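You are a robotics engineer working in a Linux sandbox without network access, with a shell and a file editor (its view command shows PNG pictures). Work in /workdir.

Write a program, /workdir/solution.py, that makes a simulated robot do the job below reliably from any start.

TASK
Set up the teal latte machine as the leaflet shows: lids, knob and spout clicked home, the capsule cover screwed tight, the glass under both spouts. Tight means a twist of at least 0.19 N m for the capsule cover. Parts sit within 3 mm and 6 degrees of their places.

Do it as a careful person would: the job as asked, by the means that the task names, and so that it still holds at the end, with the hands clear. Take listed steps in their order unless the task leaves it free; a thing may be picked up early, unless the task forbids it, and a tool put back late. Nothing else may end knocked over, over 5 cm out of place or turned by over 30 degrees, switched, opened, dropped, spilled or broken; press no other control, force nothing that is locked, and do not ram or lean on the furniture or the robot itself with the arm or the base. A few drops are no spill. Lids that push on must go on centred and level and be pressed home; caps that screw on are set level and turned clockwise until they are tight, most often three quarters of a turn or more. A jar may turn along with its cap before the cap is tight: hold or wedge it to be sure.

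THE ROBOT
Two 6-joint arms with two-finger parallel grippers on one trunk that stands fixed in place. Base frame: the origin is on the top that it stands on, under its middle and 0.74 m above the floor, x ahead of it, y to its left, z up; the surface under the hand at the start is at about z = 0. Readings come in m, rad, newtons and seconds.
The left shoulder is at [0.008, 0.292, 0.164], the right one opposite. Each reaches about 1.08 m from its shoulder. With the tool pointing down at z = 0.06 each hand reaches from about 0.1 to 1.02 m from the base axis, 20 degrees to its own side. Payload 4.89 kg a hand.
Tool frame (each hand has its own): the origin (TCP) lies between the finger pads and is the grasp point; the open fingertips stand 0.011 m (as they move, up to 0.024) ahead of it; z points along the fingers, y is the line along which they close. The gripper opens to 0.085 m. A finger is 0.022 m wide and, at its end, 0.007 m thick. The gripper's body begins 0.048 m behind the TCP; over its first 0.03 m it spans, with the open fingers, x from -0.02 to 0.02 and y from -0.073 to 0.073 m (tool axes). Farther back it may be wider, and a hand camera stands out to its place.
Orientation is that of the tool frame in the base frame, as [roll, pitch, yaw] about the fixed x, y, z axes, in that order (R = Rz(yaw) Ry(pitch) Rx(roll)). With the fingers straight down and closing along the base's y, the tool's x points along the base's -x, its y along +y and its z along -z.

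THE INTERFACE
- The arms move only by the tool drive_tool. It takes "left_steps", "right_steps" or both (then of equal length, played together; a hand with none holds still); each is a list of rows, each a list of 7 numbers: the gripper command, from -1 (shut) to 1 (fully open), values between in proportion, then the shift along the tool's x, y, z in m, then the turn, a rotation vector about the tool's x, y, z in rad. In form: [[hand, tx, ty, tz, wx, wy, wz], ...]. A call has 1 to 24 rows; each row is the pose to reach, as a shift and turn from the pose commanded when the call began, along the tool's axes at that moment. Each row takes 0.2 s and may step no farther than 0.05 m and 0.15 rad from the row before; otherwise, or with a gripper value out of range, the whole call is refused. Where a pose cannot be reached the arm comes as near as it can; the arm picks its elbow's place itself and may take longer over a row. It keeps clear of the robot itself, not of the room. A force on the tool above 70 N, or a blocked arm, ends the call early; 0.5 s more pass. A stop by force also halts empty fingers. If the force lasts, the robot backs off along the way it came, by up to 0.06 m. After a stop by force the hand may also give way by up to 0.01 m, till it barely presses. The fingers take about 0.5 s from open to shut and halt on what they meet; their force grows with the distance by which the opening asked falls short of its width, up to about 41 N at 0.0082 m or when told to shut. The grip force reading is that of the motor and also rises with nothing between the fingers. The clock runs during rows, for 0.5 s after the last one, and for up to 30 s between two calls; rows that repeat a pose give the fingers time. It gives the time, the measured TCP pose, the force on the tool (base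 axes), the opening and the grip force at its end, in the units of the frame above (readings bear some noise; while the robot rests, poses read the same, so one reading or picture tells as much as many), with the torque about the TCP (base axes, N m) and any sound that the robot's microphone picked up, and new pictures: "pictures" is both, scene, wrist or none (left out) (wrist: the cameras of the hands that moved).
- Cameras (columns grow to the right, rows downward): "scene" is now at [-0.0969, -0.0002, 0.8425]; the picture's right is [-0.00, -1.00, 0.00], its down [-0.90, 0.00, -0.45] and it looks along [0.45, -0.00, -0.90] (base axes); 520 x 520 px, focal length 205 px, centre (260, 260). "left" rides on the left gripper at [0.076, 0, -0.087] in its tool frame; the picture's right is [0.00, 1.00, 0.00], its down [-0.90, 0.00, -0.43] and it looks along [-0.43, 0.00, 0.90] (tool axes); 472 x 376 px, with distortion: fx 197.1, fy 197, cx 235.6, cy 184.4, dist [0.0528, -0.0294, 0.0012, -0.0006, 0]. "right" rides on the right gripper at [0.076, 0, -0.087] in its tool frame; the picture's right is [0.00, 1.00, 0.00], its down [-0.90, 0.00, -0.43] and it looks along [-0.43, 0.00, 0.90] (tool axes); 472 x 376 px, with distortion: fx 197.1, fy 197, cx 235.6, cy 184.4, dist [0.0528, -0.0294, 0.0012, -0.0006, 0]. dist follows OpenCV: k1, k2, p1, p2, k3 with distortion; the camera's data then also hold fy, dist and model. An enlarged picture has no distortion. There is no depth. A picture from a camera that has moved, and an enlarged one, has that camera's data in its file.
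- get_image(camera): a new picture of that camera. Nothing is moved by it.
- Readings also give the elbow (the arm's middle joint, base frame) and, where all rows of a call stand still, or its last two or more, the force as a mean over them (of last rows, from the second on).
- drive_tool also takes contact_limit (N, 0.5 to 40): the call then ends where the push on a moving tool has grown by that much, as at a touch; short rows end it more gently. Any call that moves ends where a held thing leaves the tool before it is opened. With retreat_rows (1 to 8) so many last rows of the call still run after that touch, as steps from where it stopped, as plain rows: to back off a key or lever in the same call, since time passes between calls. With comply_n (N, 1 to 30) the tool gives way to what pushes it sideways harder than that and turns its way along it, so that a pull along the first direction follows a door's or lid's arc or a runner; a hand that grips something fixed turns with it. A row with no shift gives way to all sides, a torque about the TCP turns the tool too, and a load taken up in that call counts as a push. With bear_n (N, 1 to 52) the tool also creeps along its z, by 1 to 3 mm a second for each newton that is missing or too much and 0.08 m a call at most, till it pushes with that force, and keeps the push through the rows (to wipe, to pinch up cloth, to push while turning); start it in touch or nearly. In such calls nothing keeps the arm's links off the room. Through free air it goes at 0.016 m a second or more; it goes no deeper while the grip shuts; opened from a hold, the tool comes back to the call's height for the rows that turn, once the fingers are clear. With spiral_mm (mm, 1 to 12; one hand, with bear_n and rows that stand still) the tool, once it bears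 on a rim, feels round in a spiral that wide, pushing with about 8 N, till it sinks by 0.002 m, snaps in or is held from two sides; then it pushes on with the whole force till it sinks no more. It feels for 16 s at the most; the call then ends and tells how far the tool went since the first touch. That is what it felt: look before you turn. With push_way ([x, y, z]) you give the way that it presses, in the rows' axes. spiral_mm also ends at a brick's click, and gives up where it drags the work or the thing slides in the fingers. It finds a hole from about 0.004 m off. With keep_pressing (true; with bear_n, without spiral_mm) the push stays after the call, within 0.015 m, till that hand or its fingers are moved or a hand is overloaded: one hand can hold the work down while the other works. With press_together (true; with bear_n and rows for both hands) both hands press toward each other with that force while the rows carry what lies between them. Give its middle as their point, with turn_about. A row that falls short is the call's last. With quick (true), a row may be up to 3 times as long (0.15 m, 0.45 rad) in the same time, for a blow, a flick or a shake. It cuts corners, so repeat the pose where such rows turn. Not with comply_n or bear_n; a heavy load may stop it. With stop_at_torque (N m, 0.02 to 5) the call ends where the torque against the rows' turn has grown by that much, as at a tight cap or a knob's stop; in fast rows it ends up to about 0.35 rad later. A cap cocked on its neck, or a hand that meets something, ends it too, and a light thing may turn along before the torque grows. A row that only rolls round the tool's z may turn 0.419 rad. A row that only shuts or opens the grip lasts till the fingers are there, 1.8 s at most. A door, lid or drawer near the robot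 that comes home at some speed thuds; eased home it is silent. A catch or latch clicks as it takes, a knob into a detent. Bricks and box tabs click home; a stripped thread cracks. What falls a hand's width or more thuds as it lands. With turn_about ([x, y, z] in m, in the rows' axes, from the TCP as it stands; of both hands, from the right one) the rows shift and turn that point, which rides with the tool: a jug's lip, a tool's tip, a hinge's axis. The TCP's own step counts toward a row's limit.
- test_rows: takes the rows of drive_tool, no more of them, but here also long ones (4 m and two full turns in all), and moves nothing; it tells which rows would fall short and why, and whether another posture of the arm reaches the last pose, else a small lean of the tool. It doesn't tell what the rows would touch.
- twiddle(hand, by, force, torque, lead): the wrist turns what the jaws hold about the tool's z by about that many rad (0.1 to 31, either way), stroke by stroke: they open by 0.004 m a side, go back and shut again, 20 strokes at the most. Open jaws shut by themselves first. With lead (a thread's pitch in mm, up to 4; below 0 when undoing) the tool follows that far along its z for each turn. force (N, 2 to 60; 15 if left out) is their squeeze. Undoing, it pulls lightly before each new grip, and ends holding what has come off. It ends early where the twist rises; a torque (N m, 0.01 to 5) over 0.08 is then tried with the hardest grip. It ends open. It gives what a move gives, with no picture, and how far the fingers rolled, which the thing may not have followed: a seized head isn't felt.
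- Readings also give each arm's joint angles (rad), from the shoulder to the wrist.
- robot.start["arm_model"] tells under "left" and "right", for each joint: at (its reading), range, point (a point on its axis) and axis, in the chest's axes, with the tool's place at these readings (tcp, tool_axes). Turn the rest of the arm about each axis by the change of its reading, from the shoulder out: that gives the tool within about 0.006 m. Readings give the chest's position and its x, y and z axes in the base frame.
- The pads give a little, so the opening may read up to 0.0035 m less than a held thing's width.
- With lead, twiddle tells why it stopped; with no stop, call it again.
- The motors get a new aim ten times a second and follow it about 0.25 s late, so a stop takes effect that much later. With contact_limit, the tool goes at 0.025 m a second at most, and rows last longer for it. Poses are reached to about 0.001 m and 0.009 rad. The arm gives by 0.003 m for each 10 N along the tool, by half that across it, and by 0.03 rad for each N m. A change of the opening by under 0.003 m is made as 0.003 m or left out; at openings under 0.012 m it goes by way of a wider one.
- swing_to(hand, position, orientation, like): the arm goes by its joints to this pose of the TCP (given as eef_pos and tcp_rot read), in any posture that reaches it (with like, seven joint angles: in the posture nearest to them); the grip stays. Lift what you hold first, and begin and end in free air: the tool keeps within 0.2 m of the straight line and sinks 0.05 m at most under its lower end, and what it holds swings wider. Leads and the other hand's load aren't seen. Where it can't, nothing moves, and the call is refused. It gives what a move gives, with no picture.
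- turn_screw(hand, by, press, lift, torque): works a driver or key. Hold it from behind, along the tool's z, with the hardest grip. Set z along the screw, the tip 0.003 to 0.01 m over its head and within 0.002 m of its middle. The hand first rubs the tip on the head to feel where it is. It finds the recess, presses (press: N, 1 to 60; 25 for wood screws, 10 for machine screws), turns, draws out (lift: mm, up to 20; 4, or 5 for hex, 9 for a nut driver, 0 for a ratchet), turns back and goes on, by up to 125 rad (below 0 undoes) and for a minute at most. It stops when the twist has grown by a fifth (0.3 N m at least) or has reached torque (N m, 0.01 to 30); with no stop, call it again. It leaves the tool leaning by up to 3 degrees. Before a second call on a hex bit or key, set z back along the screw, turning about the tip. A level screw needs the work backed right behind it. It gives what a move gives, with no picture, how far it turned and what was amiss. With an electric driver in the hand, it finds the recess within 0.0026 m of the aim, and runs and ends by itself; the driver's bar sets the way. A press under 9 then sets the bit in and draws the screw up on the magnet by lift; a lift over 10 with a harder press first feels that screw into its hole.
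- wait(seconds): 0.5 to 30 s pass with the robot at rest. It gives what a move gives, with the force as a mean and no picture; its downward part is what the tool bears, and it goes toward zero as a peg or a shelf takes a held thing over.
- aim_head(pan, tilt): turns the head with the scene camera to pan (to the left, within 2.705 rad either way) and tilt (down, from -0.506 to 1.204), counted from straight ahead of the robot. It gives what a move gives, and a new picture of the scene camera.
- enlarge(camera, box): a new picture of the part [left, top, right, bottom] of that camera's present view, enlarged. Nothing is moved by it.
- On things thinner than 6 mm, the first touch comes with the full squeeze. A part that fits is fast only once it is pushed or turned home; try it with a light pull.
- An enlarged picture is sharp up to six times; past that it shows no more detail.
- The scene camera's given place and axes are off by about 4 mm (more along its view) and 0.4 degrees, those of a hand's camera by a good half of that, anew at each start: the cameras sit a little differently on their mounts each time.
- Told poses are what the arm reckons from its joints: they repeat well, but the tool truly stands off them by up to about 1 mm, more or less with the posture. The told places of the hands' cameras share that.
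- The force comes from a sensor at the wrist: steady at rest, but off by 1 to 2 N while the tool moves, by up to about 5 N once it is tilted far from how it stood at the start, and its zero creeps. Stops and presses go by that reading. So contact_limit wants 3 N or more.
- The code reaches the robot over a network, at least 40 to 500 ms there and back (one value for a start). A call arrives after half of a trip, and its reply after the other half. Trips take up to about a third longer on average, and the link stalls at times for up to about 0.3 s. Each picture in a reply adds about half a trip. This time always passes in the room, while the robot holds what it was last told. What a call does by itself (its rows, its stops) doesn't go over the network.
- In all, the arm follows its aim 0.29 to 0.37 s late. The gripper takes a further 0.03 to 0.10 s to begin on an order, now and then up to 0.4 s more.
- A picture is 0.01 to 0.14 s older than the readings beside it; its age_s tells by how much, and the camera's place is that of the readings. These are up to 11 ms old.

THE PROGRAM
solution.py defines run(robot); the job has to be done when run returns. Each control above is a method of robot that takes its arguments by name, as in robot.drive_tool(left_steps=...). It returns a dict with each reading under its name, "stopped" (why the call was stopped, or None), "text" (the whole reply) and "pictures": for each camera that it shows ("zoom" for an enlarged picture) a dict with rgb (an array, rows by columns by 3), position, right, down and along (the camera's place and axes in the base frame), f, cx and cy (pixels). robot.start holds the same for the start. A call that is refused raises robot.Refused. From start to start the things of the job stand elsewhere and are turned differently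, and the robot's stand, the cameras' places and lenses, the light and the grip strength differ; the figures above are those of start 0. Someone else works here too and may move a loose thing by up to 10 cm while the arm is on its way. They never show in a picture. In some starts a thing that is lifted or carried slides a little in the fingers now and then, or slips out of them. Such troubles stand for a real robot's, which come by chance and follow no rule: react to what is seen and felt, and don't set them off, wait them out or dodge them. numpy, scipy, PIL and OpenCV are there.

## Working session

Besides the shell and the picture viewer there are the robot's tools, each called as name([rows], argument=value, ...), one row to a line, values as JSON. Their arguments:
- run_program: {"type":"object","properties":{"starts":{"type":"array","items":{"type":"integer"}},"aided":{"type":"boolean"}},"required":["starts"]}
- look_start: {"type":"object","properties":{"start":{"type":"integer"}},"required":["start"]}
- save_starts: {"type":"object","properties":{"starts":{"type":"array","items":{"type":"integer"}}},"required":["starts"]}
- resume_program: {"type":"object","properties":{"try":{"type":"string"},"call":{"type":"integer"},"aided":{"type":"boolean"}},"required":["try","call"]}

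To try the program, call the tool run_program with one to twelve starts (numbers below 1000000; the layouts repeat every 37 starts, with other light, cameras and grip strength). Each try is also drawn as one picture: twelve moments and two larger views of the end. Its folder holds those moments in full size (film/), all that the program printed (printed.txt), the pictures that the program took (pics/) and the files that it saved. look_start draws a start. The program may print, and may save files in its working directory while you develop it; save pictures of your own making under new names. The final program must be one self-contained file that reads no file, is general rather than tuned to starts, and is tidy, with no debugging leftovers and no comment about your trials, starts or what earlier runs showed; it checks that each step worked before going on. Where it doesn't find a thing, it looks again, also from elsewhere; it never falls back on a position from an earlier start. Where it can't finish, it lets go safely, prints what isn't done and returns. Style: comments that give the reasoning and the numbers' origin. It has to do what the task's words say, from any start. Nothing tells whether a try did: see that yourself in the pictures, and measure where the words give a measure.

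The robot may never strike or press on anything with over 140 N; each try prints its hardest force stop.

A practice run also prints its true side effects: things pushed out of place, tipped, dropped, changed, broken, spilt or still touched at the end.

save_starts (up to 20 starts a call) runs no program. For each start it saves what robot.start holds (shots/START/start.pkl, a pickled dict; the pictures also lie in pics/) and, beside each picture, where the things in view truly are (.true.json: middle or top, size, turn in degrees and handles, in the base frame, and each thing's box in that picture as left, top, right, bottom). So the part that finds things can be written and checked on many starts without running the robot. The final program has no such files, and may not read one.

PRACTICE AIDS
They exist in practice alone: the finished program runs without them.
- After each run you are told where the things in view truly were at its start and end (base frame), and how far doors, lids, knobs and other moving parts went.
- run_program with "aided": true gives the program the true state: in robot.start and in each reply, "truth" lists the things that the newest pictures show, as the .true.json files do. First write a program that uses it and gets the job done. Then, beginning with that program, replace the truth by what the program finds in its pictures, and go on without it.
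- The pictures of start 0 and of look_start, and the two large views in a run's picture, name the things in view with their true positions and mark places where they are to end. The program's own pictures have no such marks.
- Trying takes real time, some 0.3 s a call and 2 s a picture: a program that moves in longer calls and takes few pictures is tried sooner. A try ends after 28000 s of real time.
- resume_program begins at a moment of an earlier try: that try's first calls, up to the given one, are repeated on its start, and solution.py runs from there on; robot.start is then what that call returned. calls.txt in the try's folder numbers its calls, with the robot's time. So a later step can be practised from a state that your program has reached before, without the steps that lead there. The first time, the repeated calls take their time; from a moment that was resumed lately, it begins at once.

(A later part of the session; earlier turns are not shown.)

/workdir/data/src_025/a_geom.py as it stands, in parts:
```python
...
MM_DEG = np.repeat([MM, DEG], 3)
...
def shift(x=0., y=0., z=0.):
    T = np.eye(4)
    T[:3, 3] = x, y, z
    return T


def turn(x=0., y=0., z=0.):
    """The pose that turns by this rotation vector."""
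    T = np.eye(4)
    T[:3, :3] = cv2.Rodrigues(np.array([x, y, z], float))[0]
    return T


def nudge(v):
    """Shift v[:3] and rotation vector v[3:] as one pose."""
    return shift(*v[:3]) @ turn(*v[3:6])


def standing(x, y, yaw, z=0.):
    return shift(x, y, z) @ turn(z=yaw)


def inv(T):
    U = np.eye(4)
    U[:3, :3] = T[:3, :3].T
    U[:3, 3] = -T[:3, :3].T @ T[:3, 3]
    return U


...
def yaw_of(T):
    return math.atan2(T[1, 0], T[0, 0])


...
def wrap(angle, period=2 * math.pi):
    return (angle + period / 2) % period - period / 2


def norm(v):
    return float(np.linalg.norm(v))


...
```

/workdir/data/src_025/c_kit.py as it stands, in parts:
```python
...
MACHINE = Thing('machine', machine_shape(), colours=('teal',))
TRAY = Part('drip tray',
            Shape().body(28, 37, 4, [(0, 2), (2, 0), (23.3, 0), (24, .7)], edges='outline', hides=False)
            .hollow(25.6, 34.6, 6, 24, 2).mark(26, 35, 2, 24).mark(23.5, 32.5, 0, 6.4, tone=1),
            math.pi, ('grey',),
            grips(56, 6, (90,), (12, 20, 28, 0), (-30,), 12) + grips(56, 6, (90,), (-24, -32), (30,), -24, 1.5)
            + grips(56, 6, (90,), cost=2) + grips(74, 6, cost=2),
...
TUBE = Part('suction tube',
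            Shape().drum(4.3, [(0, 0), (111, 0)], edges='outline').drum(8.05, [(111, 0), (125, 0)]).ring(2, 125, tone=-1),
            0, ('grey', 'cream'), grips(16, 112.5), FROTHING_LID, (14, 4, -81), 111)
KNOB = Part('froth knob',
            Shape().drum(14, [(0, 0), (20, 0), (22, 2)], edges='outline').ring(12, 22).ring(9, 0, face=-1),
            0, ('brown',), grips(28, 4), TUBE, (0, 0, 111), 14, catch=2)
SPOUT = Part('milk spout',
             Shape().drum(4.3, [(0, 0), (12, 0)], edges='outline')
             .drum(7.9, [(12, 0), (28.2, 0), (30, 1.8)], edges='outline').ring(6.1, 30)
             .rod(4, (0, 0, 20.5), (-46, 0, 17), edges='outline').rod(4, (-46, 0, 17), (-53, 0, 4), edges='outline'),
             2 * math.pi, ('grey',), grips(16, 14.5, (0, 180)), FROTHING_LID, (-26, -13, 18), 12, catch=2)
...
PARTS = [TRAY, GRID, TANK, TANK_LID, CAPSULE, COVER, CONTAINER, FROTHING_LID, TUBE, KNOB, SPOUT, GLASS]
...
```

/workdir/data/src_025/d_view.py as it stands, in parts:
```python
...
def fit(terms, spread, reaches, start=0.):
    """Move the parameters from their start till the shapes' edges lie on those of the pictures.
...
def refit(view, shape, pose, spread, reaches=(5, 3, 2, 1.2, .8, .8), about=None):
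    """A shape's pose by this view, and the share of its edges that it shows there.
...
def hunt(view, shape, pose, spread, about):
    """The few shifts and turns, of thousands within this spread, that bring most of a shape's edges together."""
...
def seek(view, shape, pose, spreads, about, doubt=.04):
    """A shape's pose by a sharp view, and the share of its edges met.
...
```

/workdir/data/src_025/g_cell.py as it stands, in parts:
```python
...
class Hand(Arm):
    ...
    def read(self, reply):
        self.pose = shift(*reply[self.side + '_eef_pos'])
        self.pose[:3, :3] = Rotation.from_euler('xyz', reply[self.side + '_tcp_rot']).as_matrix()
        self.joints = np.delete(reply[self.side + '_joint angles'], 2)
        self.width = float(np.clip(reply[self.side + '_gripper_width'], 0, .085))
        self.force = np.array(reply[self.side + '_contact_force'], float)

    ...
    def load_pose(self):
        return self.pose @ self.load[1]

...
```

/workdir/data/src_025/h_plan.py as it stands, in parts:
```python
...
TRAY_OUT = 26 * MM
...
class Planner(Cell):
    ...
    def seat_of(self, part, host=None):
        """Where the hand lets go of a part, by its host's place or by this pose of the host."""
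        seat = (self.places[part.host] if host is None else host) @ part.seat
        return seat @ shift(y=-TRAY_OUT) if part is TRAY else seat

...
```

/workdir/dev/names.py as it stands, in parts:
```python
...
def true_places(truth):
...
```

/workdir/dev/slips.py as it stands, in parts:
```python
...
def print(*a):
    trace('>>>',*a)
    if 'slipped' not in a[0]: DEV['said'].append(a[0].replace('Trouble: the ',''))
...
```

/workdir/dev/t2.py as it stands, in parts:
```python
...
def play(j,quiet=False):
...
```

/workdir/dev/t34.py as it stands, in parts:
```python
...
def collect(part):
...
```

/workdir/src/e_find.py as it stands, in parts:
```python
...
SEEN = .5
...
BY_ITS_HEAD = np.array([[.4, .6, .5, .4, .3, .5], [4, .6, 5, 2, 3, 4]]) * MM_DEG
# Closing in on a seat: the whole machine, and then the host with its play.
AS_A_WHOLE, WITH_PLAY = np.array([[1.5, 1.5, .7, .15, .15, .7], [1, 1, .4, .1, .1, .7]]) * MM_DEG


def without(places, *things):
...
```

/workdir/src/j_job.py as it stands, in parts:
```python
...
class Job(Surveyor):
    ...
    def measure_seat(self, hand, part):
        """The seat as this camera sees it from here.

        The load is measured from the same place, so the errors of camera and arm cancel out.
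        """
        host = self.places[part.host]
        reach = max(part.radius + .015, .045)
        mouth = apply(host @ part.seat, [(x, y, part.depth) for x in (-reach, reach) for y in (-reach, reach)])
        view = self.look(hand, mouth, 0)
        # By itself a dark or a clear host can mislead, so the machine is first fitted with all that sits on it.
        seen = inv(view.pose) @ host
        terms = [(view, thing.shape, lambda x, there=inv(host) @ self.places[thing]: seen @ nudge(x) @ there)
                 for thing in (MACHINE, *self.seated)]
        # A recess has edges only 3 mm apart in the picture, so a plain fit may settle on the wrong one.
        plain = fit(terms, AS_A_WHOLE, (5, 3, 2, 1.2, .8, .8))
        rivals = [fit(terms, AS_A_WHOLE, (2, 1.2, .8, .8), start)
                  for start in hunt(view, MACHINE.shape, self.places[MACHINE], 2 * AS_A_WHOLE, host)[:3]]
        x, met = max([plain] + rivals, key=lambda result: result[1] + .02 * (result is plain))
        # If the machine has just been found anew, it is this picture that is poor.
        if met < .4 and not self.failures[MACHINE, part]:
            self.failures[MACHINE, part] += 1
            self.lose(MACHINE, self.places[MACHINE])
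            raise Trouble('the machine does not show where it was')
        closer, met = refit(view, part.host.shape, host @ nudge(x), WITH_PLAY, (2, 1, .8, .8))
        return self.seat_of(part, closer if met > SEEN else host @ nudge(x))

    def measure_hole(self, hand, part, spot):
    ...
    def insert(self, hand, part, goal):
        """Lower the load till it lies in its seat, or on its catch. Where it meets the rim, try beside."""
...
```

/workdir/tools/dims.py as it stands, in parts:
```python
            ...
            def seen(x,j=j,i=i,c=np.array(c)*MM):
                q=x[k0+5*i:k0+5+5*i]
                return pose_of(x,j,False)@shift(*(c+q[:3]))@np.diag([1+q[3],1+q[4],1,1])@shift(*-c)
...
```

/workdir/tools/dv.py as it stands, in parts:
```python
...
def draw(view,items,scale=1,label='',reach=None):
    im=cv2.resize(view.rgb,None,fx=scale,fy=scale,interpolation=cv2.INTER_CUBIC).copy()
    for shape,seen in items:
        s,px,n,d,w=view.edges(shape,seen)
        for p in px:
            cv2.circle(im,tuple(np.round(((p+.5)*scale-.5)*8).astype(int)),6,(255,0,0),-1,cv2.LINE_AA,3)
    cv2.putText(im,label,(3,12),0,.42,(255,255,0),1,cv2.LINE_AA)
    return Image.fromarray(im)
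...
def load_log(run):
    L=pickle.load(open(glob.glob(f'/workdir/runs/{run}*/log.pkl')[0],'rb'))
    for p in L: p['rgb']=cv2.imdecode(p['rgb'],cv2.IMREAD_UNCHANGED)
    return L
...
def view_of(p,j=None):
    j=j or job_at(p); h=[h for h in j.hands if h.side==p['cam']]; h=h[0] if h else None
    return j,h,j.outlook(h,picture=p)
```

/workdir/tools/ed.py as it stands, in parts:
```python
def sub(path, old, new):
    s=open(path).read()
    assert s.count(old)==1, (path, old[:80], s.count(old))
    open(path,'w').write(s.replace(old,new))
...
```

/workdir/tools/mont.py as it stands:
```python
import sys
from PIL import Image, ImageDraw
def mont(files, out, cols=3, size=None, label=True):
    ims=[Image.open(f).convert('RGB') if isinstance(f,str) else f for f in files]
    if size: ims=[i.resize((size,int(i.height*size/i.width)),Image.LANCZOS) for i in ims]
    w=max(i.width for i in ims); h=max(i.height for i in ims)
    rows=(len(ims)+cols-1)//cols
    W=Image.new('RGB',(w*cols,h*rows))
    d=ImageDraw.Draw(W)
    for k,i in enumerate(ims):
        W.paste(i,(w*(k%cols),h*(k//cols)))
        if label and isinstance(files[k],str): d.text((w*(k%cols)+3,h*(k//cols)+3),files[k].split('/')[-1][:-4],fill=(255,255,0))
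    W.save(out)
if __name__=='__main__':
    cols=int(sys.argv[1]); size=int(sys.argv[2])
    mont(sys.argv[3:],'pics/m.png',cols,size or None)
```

```bash
cd /workdir && echo ---266 && grep -v review runs/025_start266/trace.txt | awk '/#14[0-9] /{f=1} f{print; n++} n>45{exit}' | cut -c1-220; echo ---270; grep "==" runs/025_start270/trace.txt | grep -v go_and_see | cut -c1-120
```

```text
---266
    #142 measure drip grid met 0.86 moved [-0.57 -0.55  0.29] [ 0.03 -0.02  0.13] vs truth [-0.75  0.29  0.26] 0.3
    #146 measure_load drip grid met 0.76 moved [ 0.35 -0.52  0.27] [ 0.28 -0.04 -0.01] vs truth [-0.13  0.66  0.12] 0.3
    #153 search 1 rests, 1 views, 0.8 s
        0.71 leaflet [630.8  -22.06   0.  ] lean 0 vs truth [7.8  1.94 0.  ] 0.4
        0.59 leaflet [616.14  63.09   0.  ] lean 0 vs truth [-6.86 87.09  0.  ] 0.2
        0.56 leaflet [621.82 -90.85   0.  ] lean 0 vs truth [ -1.18 -66.85   0.  ] 0.3
#153 t=275 == hand_on drip grid [left cost 4.5 tilt 26 w 56] 
#153 t=275 == put drip grid [left cost 3.0 tilt 26 w 56]
    #156 measure_load drip grid met 0.72 moved [-0.03  0.03  0.09] [-0.23 -0.05 -0.03] vs truth [-0.88  0.97  1.21] 0.1
    #157 whole met 0.57 x [-1.19 -0.9  -0.35  0.04 -0.01 -0.2 ]
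    #157 whole met 0.57 x [-1.1  -0.24 -0.21 -0.    0.06 -0.74]
    #157 whole met 0.63 x [-1.42  0.13  0.23 -0.01 -0.01 -0.06]
    #157 whole met 0.63 x [-1.49  0.02  0.36 -0.02 -0.01 -0.07]
    #157 measure_seat drip tray met 0.51 moved [ 0.37 -0.02  0.07] [-0.   -0.   -0.09] vs truth [0.29 1.26 0.33] -0.1
    #163 t=301 drive_tool left p=[307.8  24.2  62.3] F=[-2.8 -1.7  0.3] M=[0.18 0.3  0.1 ] w=56.0 ff=39.8 stopped in row 5 (left hand): TOUCH
    #164 measure_load drip grid met 0.77 moved [-0.76  0.27  1.1 ] [ 1.67 -0.34  0.27] vs truth [-1.82  1.33  1.02] 0.2
    #166 t=304 drive_tool left p=[308.   24.2  64.1] F=[-0.6 -1.5  1.5] M=[0.19 0.12 0.1 ] w=56.0 ff=40.2 stopped in row 3 (left hand): TOUCH
    drip grid: load - goal [-1.22 -0.    9.17] F=[-0.6 -1.5  1.5]
>>> Trouble: the left hand was stopped in row 3 (left hand): the force on the tool changed by as much as was asked.
#166 t=304 == back_off
    #176 search 1 rests, 1 views, 0.9 s
        0.71 leaflet [630.84 -22.04   0.  ] lean 0 vs truth [7.84 1.96 0.  ] 0.4
        0.60 leaflet [621.74 -81.36   0.  ] lean 0 vs truth [ -1.26 -57.36   0.  ] 0.3
        0.59 leaflet [616.09  63.08   0.  ] lean 0 vs truth [-6.91 87.08  0.  ] 0.2
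#176 t=308 == hand_on drip grid [left cost 4.5 tilt 26 w 56] 
#176 t=308 == put drip grid [left cost 4.9 tilt 26 w 56]
    #178 measure_load drip grid met 0.72 moved [ 0.74  0.01 -0.64] [-0.84 -0.05 -0.46] vs truth [-1.28  0.95  1.53] -0.3
    #179 whole met 0.58 x [-1.01 -0.79 -0.32  0.05 -0.01 -0.21]
    #179 whole met 0.59 x [-1.44 -1.67  0.55  0.09  0.01  0.02]
    #179 whole met 0.60 x [-0.89 -0.32 -0.12  0.03  0.04 -0.75]
    #179 whole met 0.60 x [-0.9  -0.33 -0.11  0.02  0.04 -0.75]
    #179 measure_seat drip tray met 0.70 moved [ 0.13  0.04 -0.04] [ 0.   -0.    0.02] vs truth [-0.86  0.9  -0.33] -0.1
    #185 t=326 drive_tool left p=[307.   23.   55.6] F=[ 0.4 -1.1  2.9] M=[0.12 0.16 0.09] w=56.0 ff=39.9 stopped in row 10 (left hand): TOUCH
    drip grid: load - goal [-0.22 -0.81  0.8 ] F=[ 0.4 -1.1  2.9]
#187 t=330 == finish left drip grid 
    #188 check drip grid met 0.89 moved [-0.68 -0.72  0.52] [0.33 0.04 0.24] vs truth [-1.54  1.2   0.19] 0.1
    #198 search 1 rests, 1 views, 0.9 s
        0.71 leaflet [630.88 -22.04   0.  ] lean 0 vs truth [7.88 1.96 0.  ] 0.4
        0.58 leaflet [616.31  63.03   0.  ] lean 0 vs truth [-6.69 87.03  0.  ] 0.2
        0.58 leaflet [ 622.76 -113.      0.  ] lean 0 vs truth [ -0.24 -89.     0.  ] 0.3
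#198 t=330 == take water tank [left cost 3.1 tilt 0 w 54]
    #202 measure water tank met 0.87 moved [-1.29  0.48  0.14] [ 0.01 -0.22 -0.13] vs truth [-1.37  0.56  0.11] -0.2
    #205 measure water tank met 0.72 moved [-0.08  0.05  0.28] [ 0.01 -0.09  0.01] vs truth [-1.57  0.36  0.25] -0.2
    #208 measure_load water tank met 0.73 moved [-0.6   0.35  0.35] [-0.12 -0.21  0.11] vs truth [-1.51 -0.19  0.52] -0.1
    #218 search 1 rests, 1 views, 0.9 s
        0.75 leaflet [636.72 -29.45   0.  ] lean 0 vs truth [13.72 -5.45  0.  ] -0.3
---270
#0 t=0 == get_bearings
#1 t=0 == tiles
#7 t=0 == calibrate left
#15 t=38 == calibrate right
#48 t=130 == tiles
#62 t=154 == detour drip tray
#62 t=154 == take capsule cover [right cost 2.6 tilt 0 w 55 BENCH]
#81 t=183 == hand_on capsule cover [right cost 2.6 tilt 0 w 55 BENCH] 
#81 t=183 == set_down right 
#95 t=204 == take drip tray [left cost 6.8 tilt 12 w 56]
#116 t=228 == hand_on drip tray [left cost 6.8 tilt 12 w 56] 
#116 t=228 == put drip tray [left cost 5.7 tilt 12 w 56]
#129 t=265 == finish left drip tray 
#129 t=265 == slide_tray left
#147 t=284 == take drip grid [left cost 4.6 tilt 26 w 56]
#166 t=307 == hand_on drip grid [left cost 4.6 tilt 26 w 56] 
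#166 t=307 == put drip grid [left cost 3.0 tilt 26 w 56]
#178 t=340 == finish left drip grid 
#189 t=340 == take water tank [left cost 2.2 tilt 0 w 54]
#209 t=362 == hand_on water tank [left cost 2.2 tilt 0 w 54] 
#209 t=362 == put water tank [left cost 1.5 tilt 0 w 54]
#221 t=394 == finish left water tank 
#231 t=394 == take tank lid [right cost 6.7 tilt 15 w 12]
#236 t=416 == lose tank lid 
#236 t=416 == back_off
#244 t=430 == tiles
#251 t=430 == take tank lid [left cost 4.6 tilt 0 w 12]
#273 t=454 == hand_on tank lid [left cost 4.6 tilt 0 w 12] 
#273 t=454 == put tank lid [left cost 2.5 tilt 0 w 12]
#290 t=493 == finish left tank lid 
#300 t=493 == take capsule [right cost 3.4 tilt 0 w 26]
#315 t=515 == hand_on capsule [right cost 3.4 tilt 0 w 26] 
#315 t=515 == put capsule [right cost 2.7 tilt 0 w 26]
#327 t=544 == finish right capsule 
#335 t=544 == take capsule cover [left cost 4.8 tilt 0 w 55]
#353 t=570 == hand_on capsule cover [left cost 4.8 tilt 0 w 55] 
#353 t=570 == put capsule cover [left cost 3.4 tilt 0 w 55]
#363 t=593 == screw left
#367 t=652 == finish left capsule cover 
#375 t=652 == take milk container [right cost 3.8 tilt 15 w 54]
#392 t=676 == hand_on milk container [right cost 3.8 tilt 15 w 54] 
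#392 t=676 == put milk container [right cost 2.3 tilt 15 w 54]
#404 t=705 == finish right milk container 
#410 t=705 == take frothing lid [right cost 3.1 tilt 0 w 55]
#424 t=725 == hand_on frothing lid [right cost 3.1 tilt 0 w 55] 
#424 t=725 == put frothing lid [right cost 2.2 tilt 0 w 55]
#439 t=760 == finish right frothing lid 
#445 t=760 == take suction tube [right cost 2.7 tilt 0 w 16]
#460 t=781 == hand_on suction tube [right cost 2.7 tilt 0 w 16] 
#460 t=781 == put suction tube [right cost 2.2 tilt 0 w 16]
#475 t=824 == finish right suction tube 
#481 t=824 == take froth knob [right cost 4.4 tilt 0 w 28]
#492 t=842 == hand_on froth knob [right cost 4.4 tilt 0 w 28] 
#492 t=842 == put froth knob [right cost 3.5 tilt 0 w 28]
#786 t=1256 == finish right froth knob 
#786 t=1256 == press_with_fingertips right froth knob
#803 t=1277 == take milk spout [right cost 4.2 tilt 0 w 16]
#815 t=1295 == hand_on milk spout [right cost 4.2 tilt 0 w 16] 
#815 t=1295 == put milk spout [right cost 3.4 tilt 0 w 16]
#831 t=1330 == finish right milk spout 
#836 t=1330 == take glass [left cost 7.8 tilt -60 w 52]
#853 t=1364 == hand_on glass [left cost 7.8 tilt -60 w 52] 
#853 t=1364 == put glass [left cost 6.3 tilt -60 w 52]
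#868 t=1405 == finish left glass 
#869 t=1405 == wind_up
#869 t=1405 == back_off
#871 t=1414 == back_off
```

```bash
cd /workdir && grep -v review runs/025_start270/trace.txt | awk '/#481 t/{f=1} f{print; n++} /#803 t/{exit}' | cut -c1-200 | (head -34; echo ...; tail -24); ls runs/025_start270/fits | grep -E "^04[89]|^050" 
```

```text
#481 t=824 == take froth knob [right cost 4.4 tilt 0 w 28]
    #484 measure froth knob met 0.91 moved [-0.43  0.24  0.17] [ 0.01 -0.    0.  ] vs truth [ 0.08 -0.03 -0.19] 0.0
    #487 measure froth knob met 0.92 moved [ 0.09 -0.19  0.37] [ 0.01 -0.    0.1 ] vs truth [ 0.18 -0.22  0.  ] 0.0
    #490 measure_load froth knob met 0.89 moved [-0.03  0.17  0.21] [ 0.02 -0.02  0.  ] vs truth [ 0.03 -0.35  0.24] -0.0
#492 t=842 == hand_on froth knob [right cost 4.4 tilt 0 w 28] 
#492 t=842 == put froth knob [right cost 3.5 tilt 0 w 28]
    #495 measure_load froth knob met 0.88 moved [ 0.03 -0.01  0.11] [ 0.04 -0.01  0.  ] vs truth [-0.21 -0.42  0.56] 0.0
    #496 whole met 0.52 x [-0.9   0.14 -0.02 -0.03  0.25 -0.4 ]
    #496 whole met 0.51 x [-0.92 -1.62 -0.24  0.08  0.22 -0.44]
    #496 whole met 0.51 x [-0.93 -1.62 -0.25  0.08  0.22 -0.43]
    #496 whole met 0.52 x [-0.91 -1.62 -0.22  0.08  0.22 -0.44]
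    #496 measure_seat suction tube met 0.05 moved [-0.01  0.05  0.  ] [ 0. -0.  0.] vs truth [3.04 0.05 0.67] -0.0
    #502 t=864 drive_tool right p=[372.1  -8.7 172.7] F=[-0.9 -0.1  1.4] M=[ 0.01 -0.15 -0.02] w=27.5 ff=37.5 stopped in row 7 (right hand): TOUCH
    #503 measure_load froth knob met 0.85 moved [-0.   -0.03  0.07] [ 0.04 -0.01  0.  ] vs truth [0.02 0.14 0.32] 0.0
    #510 t=875 drive_tool right p=[372.6  -8.6 172.8] F=[0.5 0.6 0.7] M=[-0.1   0.06 -0.01] w=27.5 ff=37.9 stopped in row 7 (right hand): TOUCH
    #511 measure_load froth knob met 0.85 moved [-0.02 -0.02  0.04] [ 0.03 -0.01  0.  ] vs truth [ 0.5  -0.78  0.47] 0.0
    #518 t=886 drive_tool right p=[371.6  -8.7 172.6] F=[-0.4 -0.5  1.1] M=[ 0.06 -0.07 -0.01] w=27.5 ff=37.3 stopped in row 7 (right hand): TOUCH
    #519 measure_load froth knob met 0.86 moved [-0.02 -0.01  0.05] [ 0.03 -0.01  0.  ] vs truth [0.52 0.04 0.31] -0.0
    #526 t=897 drive_tool right p=[373.1  -7.6 172.4] F=[-0.6  0.2  0.9] M=[-0.03 -0.07 -0.03] w=27.5 ff=37.4 stopped in row 7 (right hand): TOUCH
    #527 measure_load froth knob met 0.85 moved [-0.03  0.02  0.06] [ 0.03 -0.01 -0.  ] vs truth [-0.25  0.29  0.18] 0.0
    #534 t=908 drive_tool right p=[373.   -8.7 172.7] F=[-0.6  0.   1.6] M=[-0.01 -0.1  -0.03] w=27.5 ff=37.5 stopped in row 7 (right hand): TOUCH
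    #535 measure_load froth knob met 0.86 moved [-0.07  0.05  0.04] [ 0.03 -0.01 -0.  ] vs truth [0.67 0.   0.52] 0.0
    #542 t=918 drive_tool right p=[372.1  -8.  172.4] F=[-0.4  0.3  1.8] M=[-0.05 -0.07 -0.01] w=27.5 ff=37.9 stopped in row 7 (right hand): TOUCH
    #543 measure_load froth knob met 0.86 moved [-0.06  0.05  0.06] [ 0.02 -0.01 -0.  ] vs truth [-0.4  -0.03  0.28] -0.0
    #546 t=924 drive_tool right p=[373.5  -8.2 172.8] F=[ 0.2 -0.5  1.7] M=[ 0.07  0.   -0.02] w=27.5 ff=37.3 stopped in row 7 (right hand): TOUCH
    #547 measure_load froth knob met 0.87 moved [-0.02 -0.01  0.04] [ 0.02 -0.    0.  ] vs truth [ 0.31 -0.39  0.72] -0.0
    #552 t=932 drive_tool right p=[372.6  -7.5 172.8] F=[-0.7  0.   1.3] M=[ 0.01 -0.11 -0.01] w=27.5 ff=38.0 stopped in row 7 (right hand): TOUCH
    #553 measure_load froth knob met 0.86 moved [-0.03 -0.    0.04] [ 0.02  0.   -0.  ] vs truth [ 0.37 -0.69  0.76] 0.0
    #560 t=943 drive_tool right p=[371.8  -8.9 172.5] F=[-0.7  0.4  0.9] M=[-0.07 -0.11 -0.02] w=27.5 ff=37.6 stopped in row 7 (right hand): TOUCH
    #561 measure_load froth knob met 0.86 moved [-0.02  0.    0.03] [ 0.02 -0.    0.  ] vs truth [-0.65 -0.03  0.49] 0.0
    #568 t=954 drive_tool right p=[374.6  -7.4 172.3] F=[-1.1  0.3  1.6] M=[-0.04 -0.13  0.  ] w=27.5 ff=37.8 stopped in row 7 (right hand): TOUCH
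    #569 measure_load froth knob met 0.86 moved [-0.01 -0.04  0.03] [0.01 0.   0.  ] vs truth [ 0.16 -0.58  0.32] -0.0
    #576 t=964 drive_tool right p=[371.8  -9.3 172.6] F=[-1.1  0.9  1.3] M=[-0.11 -0.18 -0.02] w=27.5 ff=38.0 stopped in row 7 (right hand): TOUCH
    #577 measure_load froth knob met 0.85 moved [-0.02  0.02  0.03] [ 0.02  0.01 -0.  ] vs truth [0.33 0.53 0.65] -0.0
...
    #765 measure_load froth knob met 0.88 moved [-0.01 -0.    0.01] [ 0.    0.01 -0.  ] vs truth [ 0.21 -0.21  0.74] -0.0
    #772 t=1232 drive_tool right p=[371.7 -10.2 172.5] F=[-0.6  0.3  1.2] M=[-0.03 -0.11 -0.01] w=27.5 ff=37.6 stopped in row 7 (right hand): TOUCH
    #773 measure_load froth knob met 0.85 moved [-0.01 -0.   -0.  ] [ 0.  0. -0.] vs truth [ 0.24 -0.52  0.84] -0.0
    #780 t=1244 drive_tool right p=[369.7  -8.4 159.9] F=[-0.6  0.8  1.9] M=[-0.13 -0.09 -0.01] w=27.5 ff=37.3 stopped in row 16 (right hand): TOUCH
    froth knob: load - goal [-3.01 -0.26  1.58] F=[-0.6  0.8  1.9]
    #781 t=1246 drive_tool right p=[370.   -8.2 159.8] F=[-1.3  0.1  8. ] M=[-0.13 -0.09  0.  ] w=27.5 ff=37.7 
    #782 t=1248 drive_tool right p=[369.9  -8.1 159.7] F=[-0.8 -1.2 15.3] M=[-0.06 -0.06 -0.01] w=27.5 ff=38.1 
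    #783 t=1250 drive_tool right p=[369.9  -7.9 159.5] F=[-1.3 -1.8 22.2] M=[-0.12 -0.03 -0.01] w=27.5 ff=37.5 
    #784 t=1252 drive_tool right p=[369.7  -8.2 159.8] F=[-0.2  0.3  4.2] M=[-0.05 -0.03 -0.01] w=27.5 ff=38.1 
#786 t=1256 == finish right froth knob 
#786 t=1256 == press_with_fingertips right froth knob
    #790 t=1263 drive_tool right p=[372.   -8.7 178.3] F=[-0.2  0.   1.4] M=[ 0.02 -0.03  0.  ] w=0.0 ff=29.7 stopped in row 8 (right hand): TOUCH
    #791 t=1264 drive_tool right p=[372.3  -8.5 178.1] F=[-0.5 -0.7  7.8] M=[ 0.02  0.03 -0.01] w=0.0 ff=36.3 
    #792 t=1266 drive_tool right p=[372.5  -8.8 178. ] F=[-0.2  0.5 14.1] M=[-0.01  0.11 -0.01] w=0.0 ff=35.4 
    #793 t=1268 drive_tool right p=[372.5  -8.4 177.8] F=[-1.1 -1.6 21.6] M=[-0.08  0.09 -0.01] w=0.0 ff=35.9 
    #794 t=1270 drive_tool right p=[372.9  -8.2 177.7] F=[-2.2 -2.4 26.5] M=[-0.08  0.09  0.01] w=0.0 ff=35.9 
    #795 t=1272 drive_tool right p=[373.   -8.4 176.7] F=[-3.3 -3.4 31. ] M=[-0.12  0.13  0.01] w=0.0 ff=35.9 heard: snap
    #796 t=1274 drive_tool right p=[372.5  -9.  176.9] F=[-0.6  0.7  3. ] M=[ 0.06 -0.09 -0.01] w=0.0 ff=29.6 
    #799 check froth knob met 0.87 moved [-2.31  0.54 -0.03] [ 0.27 -0.31  0.02] vs truth [-0.07  0.08  0.63] -0.0
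    #803 search 1 rests, 1 views, 0.7 s
        0.77 leaflet [624.    80.42   0.  ] lean 0 vs truth [-0.    0.42  0.  ] 0.9
        0.54 leaflet [621.25 248.39   0.  ] lean 0 vs truth [ -2.75 168.39   0.  ] -0.0
        0.53 leaflet [621.14 247.33   0.  ] lean 0 vs truth [ -2.86 167.33   0.  ] -0.1
#803 t=1277 == take milk spout [right cost 4.2 tilt 0 w 16]
0484_froth_knob.jpg
0487_froth_knob.jpg
0490_froth_knob.jpg
0495_froth_knob.jpg
0496_suction_tube.jpg
0503_froth_knob.jpg
```

View /workdir/runs/025_start270/fits/0496_suction_tube.jpg

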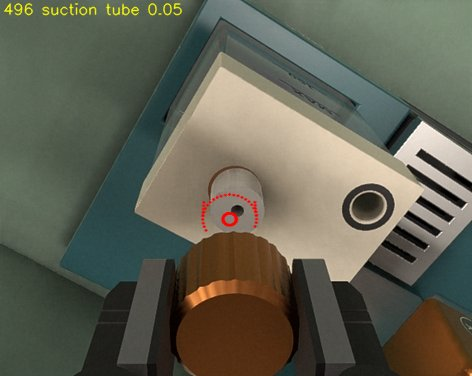

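```bash
cd /workdir && cat dev/names.py && cat > dev/s1.py <<'E'
exec(open('/workdir/tools/dv.py').read())
import gc
out=[]
for run in sorted(glob.glob('/workdir/runs/02[15]_start*')):
    if not os.path.exists(run+'/log.pkl'): continue
    L=pickle.load(open(run+'/log.pkl','rb'))
    for k,p in enumerate(L):
        if p['stage']=='measure_seat' and p['truth']:
            q=L[k-1]
            out.append((os.path.basename(run),p,dict(q,rgb=None)))
    del L; gc.collect()
pickle.dump(out,open('/workdir/data/seats.pkl','wb')); print(len(out))
E
python3 dev/s1.py; ls runs | cut -c1-3 | uniq | tr '\n' ' '; du -sh runs; df -h /workdir | tail -1
```

```text
TRUE_NAMES={'teal latte machine':MACHINE,'small drip tray':TRAY,'drip grid':GRID,'tall water tank':TANK,'water tank lid':TANK_LID,'purple coffee capsule':CAPSULE,'capsule cover':COVER,'short milk container':CONTAINER,'frothing lid':FROTHING_LID,'suction tube':TUBE,'froth knob':KNOB,'milk spout':SPOUT,'latte glass':GLASS,'drying block':BLOCK,'leaflet':LEAFLET}
def true_places(truth):
    out={}
    for t in truth:
        th=TRUE_NAMES.get(t['name'])
        if th is None: continue
        z=0 if th in (LEAFLET,MACHINE,BLOCK) else t['foot_top_z'][0]
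        P=standing(*t['centre'][:2],t['yaw']*DEG,z)
        if th is SPOUT: P=standing(*t['centre'][:2],t['yaw']*DEG,t['centre'][2])@turn(y=-t['tilt']*DEG)@shift(.024,0,-.015)
        out[th]=P
    if BLOCK not in out and TUBE in out:
        out[BLOCK]=out[TUBE]@inv(IN_BLOCK[TUBE]); out[BLOCK][2,3]=0
    if LEAFLET in out: out[ROOM]=out[LEAFLET]
    return out
269
002 003 004 005 006 007 008 009 010 011 012 013 014 015 016 017 018 019 020 021 022 023 024 025 15G	runs
/dev/vda        252G   18G   64G  22% /
```

```bash
cd /workdir && cat > dev/s2.py <<'E'
exec(open('/workdir/tools/dv.py').read())
C=pickle.load(open('/workdir/data/seats.pkl','rb'))
FAR=np.array([2,2,.5,.2,.2,1.2])*MM_DEG
rows=[]
for run,p,q in C:
    p=dict(p,rgb=cv2.imdecode(p['rgb'],cv2.IMREAD_UNCHANGED))
    j,h,view=view_of(p)
    if not h.load: continue
    part=h.load[0]
    if part.host not in j.places: continue
    TP=true_places(p['truth'].values())
    if part.host not in TP or part not in TP: continue
    host=j.places[part.host]; seen=inv(view.pose)@host
    terms=[(view,t.shape,lambda x,there=inv(host)@j.places[t]: seen@nudge(x)@there) for t in (MACHINE,*j.seated)]
    plain=fit(terms,AS_A_WHOLE,(5,3,2,1.2,.8,.8))
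    rivals=[fit(terms,AS_A_WHOLE,(2,1.2,.8,.8),s) for s in hunt(view,MACHINE.shape,j.places[MACHINE],2*AS_A_WHOLE,host)[:3]]
    x,met0=max([plain]+rivals,key=lambda r:r[1]+.02*(r is plain))
    H=host@nudge(x)
    res={}
    c,m=refit(view,part.host.shape,H,WITH_PLAY,(2,1,.8,.8)); res['now']=(c if m>SEEN else H,m)
    seatf=H@part.seat
    c2,m2=seek(view,part.host.shape,H,(WITH_PLAY,FAR),shift(*seatf[:3,3])@turn(z=yaw_of(H)),.1); res['seek']=(c2 if m2>SEEN else H,m2)
    # chain
    ch=[];t=part.host
    while t is not MACHINE: ch.insert(0,t); t=t.host
    K=H@inv(host); m3=0
    for t in ch or [MACHINE]:
        c3,m3=refit(view,t.shape,K@j.places[t],WITH_PLAY,(2,1,.8,.8))
        if m3>SEEN: K=c3@inv(j.places[t])
    res['chain']=(K@host,m3)
    K=H@inv(host)
    for t in ch[-2:] or [MACHINE]:
        c3,m3=seek(view,t.shape,K@j.places[t],(WITH_PLAY,FAR),shift(*seatf[:3,3])@turn(z=yaw_of(H)),.1)
        if m3>SEEN: K=c3@inv(j.places[t])
    res['chainseek']=(K@host,m3)
    T=TP[part.host].copy()
    d=wrap(yaw_of(T)-yaw_of(host),part.host.period or 1e-9); T=standing(*T[:2,3],yaw_of(host)+d,T[2,3])
    le=(h.load_pose[:2,3]-TP[part][:2,3]) if part is not SPOUT else np.zeros(2)
    e={k:((P@part.seat)[:2,3]-(T@part.seat)[:2,3]-le)*1e3 for k,(P,m) in res.items()}
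    rows.append((run,p['n'],part.name,met0,{k:(norm(e[k]),res[k][1]) for k in e}))
    if max(norm(v) for v in e.values())>1.7 or res['now'][1]<.5: print(run,p['n'],part.name,f'whole {met0:.2f}',' '.join(f'{k} {norm(e[k]):.1f}/{res[k][1]:.2f}' for k in e),flush=True)
pickle.dump(rows,open('/tmp/rows.pkl','wb'))
for part in PARTS:
    R=[r for r in rows if r[2]==part.name]
    if R: print(part.name,len(R),' '.join(f"{k} {np.mean([r[4][k][0] for r in R]):.2f}/{np.max([r[4][k][0] for r in R]):.1f}" for k in R[0][4]))
E
timeout 570 python3 dev/s2.py
```

```text
021_start12 123 drip tray whole 0.90 now 1.9/0.90 seek 1.9/0.90 chain 1.9/0.90 chainseek 1.9/0.90
021_start13 216 tank lid whole 0.74 now 1.2/0.00 seek 1.2/0.00 chain 1.2/0.00 chainseek 1.2/0.00
021_start13 561 glass whole 0.38 now 2.0/0.38 seek 1.2/0.59 chain 2.1/0.36 chainseek 1.5/0.59
021_start14 139 drip tray whole 0.84 now 2.0/0.86 seek 2.0/0.86 chain 2.0/0.86 chainseek 2.0/0.86
021_start14 225 water tank whole 0.67 now 1.8/0.73 seek 1.8/0.73 chain 1.8/0.73 chainseek 1.8/0.73
021_start15 77 drip tray whole 0.89 now 2.8/0.89 seek 2.8/0.89 chain 2.8/0.89 chainseek 2.8/0.89
021_start15 123 drip grid whole 0.66 now 1.0/0.59 seek 1.7/0.76 chain 1.0/0.59 chainseek 1.5/0.77
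021_start17 69 drip tray whole 0.66 now 3.8/0.68 seek 3.8/0.68 chain 3.8/0.68 chainseek 3.8/0.68
021_start19 77 drip tray whole 0.86 now 2.0/0.87 seek 2.0/0.87 chain 2.0/0.87 chainseek 2.0/0.87
021_start20 86 drip tray whole 0.73 now 1.8/0.74 seek 1.8/0.74 chain 1.8/0.74 chainseek 1.8/0.74
021_start21 499 froth knob whole 0.74 now 0.5/0.56 seek 2.5/0.75 chain 0.5/0.56 chainseek 2.5/0.75
021_start22 103 drip tray whole 0.83 now 2.5/0.88 seek 2.5/0.88 chain 2.5/0.88 chainseek 2.5/0.88
021_start22 147 drip grid whole 0.68 now 1.9/0.63 seek 0.4/0.75 chain 1.9/0.63 chainseek 1.0/0.74
021_start23 358 tank lid whole 0.75 now 1.9/0.00 seek 1.9/0.00 chain 1.9/0.00 chainseek 1.9/0.00
025_start260 75 drip tray whole 0.88 now 6.7/0.88 seek 6.7/0.88 chain 6.7/0.88 chainseek 6.7/0.88
025_start260 179 drip grid whole 0.64 now 1.0/0.53 seek 1.1/0.67 chain 1.0/0.53 chainseek 1.9/0.65
025_start261 146 drip grid whole 0.64 now 3.2/0.77 seek 3.2/0.76 chain 3.2/0.77 chainseek 3.2/0.76
025_start261 527 glass whole 0.46 now 2.1/0.63 seek 2.2/0.63 chain 2.1/0.63 chainseek 2.2/0.63
025_start262 295 capsule whole 0.77 now 2.2/0.81 seek 2.2/0.81 chain 2.2/0.81 chainseek 2.2/0.81
025_start263 88 drip tray whole 0.73 now 3.3/0.73 seek 4.3/0.87 chain 3.3/0.73 chainseek 3.3/0.72
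025_start264 92 drip tray whole 0.78 now 2.0/0.78 seek 2.0/0.78 chain 2.0/0.78 chainseek 2.0/0.78
025_start264 143 drip grid whole 0.60 now 1.8/0.52 seek 1.1/0.67 chain 1.8/0.52 chainseek 1.5/0.65
025_start265 131 drip tray whole 0.51 now 2.1/0.52 seek 2.1/0.52 chain 2.1/0.52 chainseek 2.1/0.52
025_start265 474 suction tube whole 0.75 now 1.9/0.89 seek 1.9/0.89 chain 1.9/0.89 chainseek 1.9/0.89
025_start266 109 drip tray whole 0.86 now 2.0/0.86 seek 2.0/0.86 chain 2.0/0.86 chainseek 2.0/0.86
025_start266 482 froth knob whole 0.80 now 0.9/0.00 seek 0.9/0.00 chain 0.9/0.00 chainseek 0.9/0.00
025_start267 490 froth knob whole 0.66 now 1.8/0.70 seek 1.8/0.70 chain 1.9/0.69 chainseek 1.9/0.69
025_start268 108 drip grid whole 0.64 now 2.7/0.77 seek 2.7/0.77 chain 2.7/0.77 chainseek 2.7/0.77
025_start269 165 drip grid whole 0.70 now 0.9/0.00 seek 0.9/0.00 chain 0.9/0.00 chainseek 0.9/0.00
drip tray 23 now 2.04/6.7 seek 2.07/6.7 chain 2.04/6.7 chainseek 2.04/6.7
drip grid 24 now 1.19/3.2 seek 1.08/3.2 chain 1.19/3.2 chainseek 1.15/3.2
water tank 23 now 0.89/1.8 seek 0.89/1.8 chain 0.89/1.8 chainseek 0.89/1.8
tank lid 23 now 0.72/1.9 seek 0.72/1.9 chain 0.72/1.9 chainseek 0.71/1.9
capsule 22 now 0.73/2.2 seek 0.73/2.2 chain 0.73/2.2 chainseek 0.73/2.2
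capsule cover 22 now 0.70/1.4 seek 0.69/1.4 chain 0.70/1.4 chainseek 0.69/1.4
milk container 26 now 0.70/1.5 seek 0.70/1.5 chain 0.70/1.5 chainseek 0.70/1.5
frothing lid 21 now 0.69/1.2 seek 0.66/1.2 chain 0.69/1.2 chainseek 0.67/1.2
suction tube 21 now 0.84/1.9 seek 0.84/1.9 chain 0.84/1.9 chainseek 0.84/1.9
froth knob 21 now 0.68/1.8 seek 0.76/2.5 chain 0.68/1.9 chainseek 0.77/2.5
milk spout 21 now 0.82/1.5 seek 0.82/1.5 chain 0.82/1.5 chainseek 0.73/1.5
glass 22 now 0.81/2.1 seek 0.78/2.2 chain 0.82/2.1 chainseek 0.78/2.2
```

```bash
cd /workdir && ls -la runs/025_start270 | head -20; python3 - <<'E'
import pickle
R=pickle.load(open('/tmp/rows.pkl','rb'))
print([r for r in R if '270' in r[0]][:12])
E
```

```text
total 89484
drwxr-xr-x   5 agent agent     4096 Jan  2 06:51 .
drwxr-xr-x 130 agent agent     4096 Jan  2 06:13 ..
-rw-r--r--   1 agent agent    19185 Jan  1  1970 calls.txt
drwxr-xr-x   2 agent agent     4096 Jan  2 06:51 film
-rw-r--r--   1 agent agent  1091163 Jan  1  1970 film.png
drwxr-xr-x   2 agent agent     4096 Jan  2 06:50 fits
-rw-r--r--   1 agent agent 90240380 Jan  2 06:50 log.pkl
drwxr-xr-x   2 agent agent    20480 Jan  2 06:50 pics
-rw-r--r--   1 agent agent      211 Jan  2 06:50 printed.txt
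-rw-r--r--   1 agent agent   137120 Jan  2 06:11 solution.py
-rw-r--r--   1 agent agent    86231 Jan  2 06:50 trace.txt
[('025_start270', 121, 'drip tray', 0.8941716007767688, {'now': (1.5219270367977162, 0.892825002810509), 'seek': (1.5276623559060427, 0.8924712734285734), 'chain': (1.5219270367970783, 0.8928250028105882), 'chainseek': (1.5276623559031597, 0.8924712734286524)}), ('025_start270', 170, 'drip grid', 0.6262649849453829, {'now': (1.107026334316918, 0.7816588145487907), 'seek': (1.1113924513697686, 0.7813848232686712), 'chain': (1.1070263343180764, 0.7816588145488992), 'chainseek': (1.111392451377703, 0.7813848232686892)}), ('025_start270', 213, 'water tank', 0.6111384811642905, {'now': (0.9166310757575257, 0.652019233842661), 'seek': (0.915964764927005, 0.6521007259176372), 'chain': (0.9166310757539764, 0.6520192338426667), 'chainseek': (0.9159647649255066, 0.6521007259176717)}), ('025_start270', 278, 'tank lid', 0.6882145540256576, {'now': (0.5917322641073302, 0.8020540803239374), 'seek': (0.5932187807570899, 0.8033148078406928), 'chain': (0.5917322641013693, 0.8020540803248554), 'chainseek': (0.593218780736385, 0.8033148078411702)}), ('025_start270', 319, 'capsule', 0.6954530861715017, {'now': (0.5551552212945973, 0.723412265560721), 'seek': (0.5544098380707351, 0.7235174330025035), 'chain': (0.5551552213057492, 0.7234122655604579), 'chainseek': (0.5544098380728618, 0.7235174330025754)}), ('025_start270', 357, 'capsule cover', 0.7671799461716539, {'now': (1.129107323742065, 0.7181371206651298), 'seek': (1.0880515105875195, 0.716755183909299), 'chain': (1.1291073237159872, 0.7181371206655396), 'chainseek': (1.0880515106467301, 0.7167551839122843)}), ('025_start270', 396, 'milk container', 0.6980000379260998, {'now': (0.5878069677317589, 0.7898366148526518),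 'seek': (0.5970614259566329, 0.7924081422058888), 'chain': (0.5878069677484562, 0.789836614852506), 'chainseek': (0.5970614259677753, 0.792408142205532)}), ('025_start270', 428, 'frothing lid', 0.7053811221453489, {'now': (0.9898937343137767, 0.6831840602082757), 'seek': (0.9886828782597016, 0.6830985272700271), 'chain': (0.9898937343194113, 0.6831840602082063), 'chainseek': (0.9886828782618349, 0.683098527270057)}), ('025_start270', 464, 'suction tube', 0.7243373660163458, {'now': (0.8580131447506149, 0.937434035208317), 'seek': (0.8613901016256673, 0.9372259718039823), 'chain': (0.8543968659155152, 0.9378733468116685), 'chainseek': (0.8587159090638014, 0.9379893849763636)}), ('025_start270', 496, 'froth knob', 0.6968103919262896, {'now': (0.30009088886090285, 0.7609199237670691), 'seek': (0.3000772851670906, 0.7604229731864235), 'chain': (0.2962855101241416, 0.7580669730839978), 'chainseek': (0.30213665342913937, 0.7576197131215826)}), ('025_start270', 819, 'milk spout', 0.8130412385739672, {'now': (0.8256259841839629, 0.9325468877294181), 'seek': (0.8175301008615186, 0.9267610832919914), 'chain': (0.8219883206700497, 0.9266914221509832), 'chainseek': (0.8194582452071307, 0.9328368554650237)}), ('025_start270', 859, 'glass', 0.653089039383682, {'now': (0.15040358585313193, 0.9463287025060814), 'seek': (0.15095323780694633, 0.9463100685748704), 'chain': (0.15040358585331168, 0.9463287025060472), 'chainseek': (0.2816973961086487, 0.9341442085742747)})]
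```

```bash
cd /workdir && python3 - <<'E'
import sys; sys.path.insert(0,'tools')
from ed import *
sub('src/e_find.py','''# Closing in on a seat: the whole machine, and then the host with its play.
AS_A_WHOLE, WITH_PLAY = np.array([[1.5, 1.5, .7, .15, .15, .7], [1, 1, .4, .1, .1, .7]]) * MM_DEG
''','''# Closing in on a seat: the whole machine, and then the host with its play.
AS_A_WHOLE = np.array([1.5, 1.5, .7, .15, .15, .7]) * MM_DEG
WITH_PLAY = np.array([[1, 1, .4, .1, .1, .7], [2, 2, .5, .2, .2, 1.2]]) * MM_DEG
''')
sub('src/j_job.py','''        closer, met = refit(view, part.host.shape, host @ nudge(x), WITH_PLAY, (2, 1, .8, .8))
        return self.seat_of(part, closer if met > SEEN else host @ nudge(x))
''','''        host = host @ nudge(x)
        closer, met = seek(view, part.host.shape, host, WITH_PLAY, host @ part.seat, doubt=.25)
        return self.seat_of(part, closer if met > SEEN else host)
''')
E
cat > dev/s3.py <<'E'
exec(open('/workdir/tools/dv.py').read())
C=pickle.load(open('/workdir/data/seats.pkl','rb'))
rows=[]
for run,p,q in C:
    p=dict(p,rgb=cv2.imdecode(p['rgb'],cv2.IMREAD_UNCHANGED))
    j,h,view=view_of(p)
    if not h.load: continue
    part=h.load[0]
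    TP=true_places(p['truth'].values())
    if part.host not in j.places or part.host not in TP or part not in TP: continue
    host=j.places[part.host]
    T=TP[part.host].copy()
    d=wrap(yaw_of(T)-yaw_of(host),part.host.period or 1e-9); T=standing(*T[:2,3],yaw_of(host)+d,T[2,3])
    le=(h.load_pose[:2,3]-TP[part][:2,3]) if part is not SPOUT else np.zeros(2)
    j.look=lambda *a,**k: view
    try: S=j.measure_seat(h,part)
    except Trouble as t: print(run,p['n'],t); continue
    if part is TRAY: S=S@shift(y=TRAY_OUT)
    e=norm((S[:2,3]-(T@part.seat)[:2,3]-le)*1e3); rows.append((part.name,e))
    if '270' in run and part is KNOB:
        H=host@nudge(np.array([-0.9,0.14,-0.02,-0.03,0.25,-0.4])*MM_DEG)
        c,m=seek(view,TUBE.shape,H,WITH_PLAY,H@part.seat,doubt=.25); print('forced',m,((c@part.seat)[:2,3]-(T@part.seat)[:2,3]-le)*1e3)
for part in PARTS:
    R=[e for n,e in rows if n==part.name]; print(part.name,len(R),f'{np.mean(R):.2f}/{np.max(R):.1f}')
E
timeout 570 python3 dev/s3.py
```

```text
021_start13 555 the machine does not show where it was
021_start13 561 the machine does not show where it was
forced 0.7508755820687312 [-0.18  0.31]
drip tray 23 2.04/6.7
drip grid 24 1.02/3.2
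water tank 23 0.89/1.8
tank lid 23 0.72/1.9
capsule 22 0.73/2.2
capsule cover 22 0.73/1.4
milk container 26 0.70/1.5
frothing lid 21 0.67/1.2
suction tube 21 0.81/1.9
froth knob 21 0.69/1.8
milk spout 21 0.82/1.5
glass 20 0.75/2.2
```

```bash
cd /workdir && cat > /tmp/t.py <<'E'
exec(open('/workdir/tools/dv.py').read())
L=load_log('025_start265'); ims=[]
S=[p for p in L if p['cam']=='scene' and p['stage']=='get_bearings']
print([p['n'] for p in S])
g=np.array([392.2,89.81,0])*1e-3
for p in S[1::2]:
    j,h,v=view_of(p); M=j.places[MACHINE]
    error=shift(*M[:3,3]-g)
    start=np.r_[(inv(v.told)@error@v.pose)[:3,3],v.mount[3:]]
    for st in (start,np.zeros(6)):
        x,met=fit([(v,MACHINE.shape,lambda x: inv(v.told@nudge(x))@M)],(4,4,6,.4,.4,.4)*MM_DEG,(5,5,3,2,1.2,1),st)
        print(p['n'],st/MM_DEG,x/MM_DEG,met)
        ims.append(draw(v,[(MACHINE.shape,inv(v.told@nudge(x))@M)],1,f'{p["n"]} {met:.2f}'))
mont(ims,'pics/m.png',2,640)
E
python3 /tmp/t.py; grep -n "mount" runs/025_start265/trace.txt
```

```text
[1, 24, 25, 47]
24 [ 6.67 -2.05  1.76  0.    0.    0.  ] [  5.56  -7.97 -11.89  -0.13   0.02  -0.49] 0.41874183016664923
24 [0. 0. 0. 0. 0. 0.] [  0.2    1.9  -11.54   0.04  -0.21  -0.38] 0.27741681520674233
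47 [ 6.91 -1.95  1.62  0.    0.    0.  ] [  4.99  -2.7  -10.36   0.36   0.09  -0.36] 0.7691938953817373
47 [0. 0. 0. 0. 0. 0.] [  0.56   1.68 -11.14   0.    -0.2   -0.25] 0.27769911227948924
33:    mount [-0.67  0.44  0.94] [-0.5   0.06  0.06] machine vs truth [ 0.51 -0.12 -0.  ] 0.3 leaflet vs truth [-6.78  5.54  0.  ] -0.4
38:    mount [ 1.65 -3.67  2.6 ] [-0.37  0.17 -0.22] machine vs truth [ 0.19  0.26 -0.21] 0.1 leaflet vs truth [-6.78  5.54  0.  ] -0.4
39:    mount [0. 0. 0.] [0. 0. 0.] machine vs truth [ 0.19  0.26 -0.21] 0.1 leaflet vs truth [-6.78  5.54  0.  ] -0.4
74:    mount [-0.06  0.42  0.99] [-0.46 -0.07  0.18] machine vs truth [ 0.03 -0.02 -0.26] 0.1 leaflet vs truth [-5.11  5.77  0.  ] -0.5
79:    mount [ 1.57 -3.29  3.07] [-0.29  0.12 -0.03] machine vs truth [ 0.03  0.02 -0.15] 0.0 leaflet vs truth [-5.11  5.77  0.  ] -0.5
84:    mount [  5.    -2.7  -10.36] [ 0.36  0.11 -0.34] machine vs truth [ 0.03  0.02 -0.15] 0.0 leaflet vs truth [-1.97 -0.26  0.  ] 0.1
```

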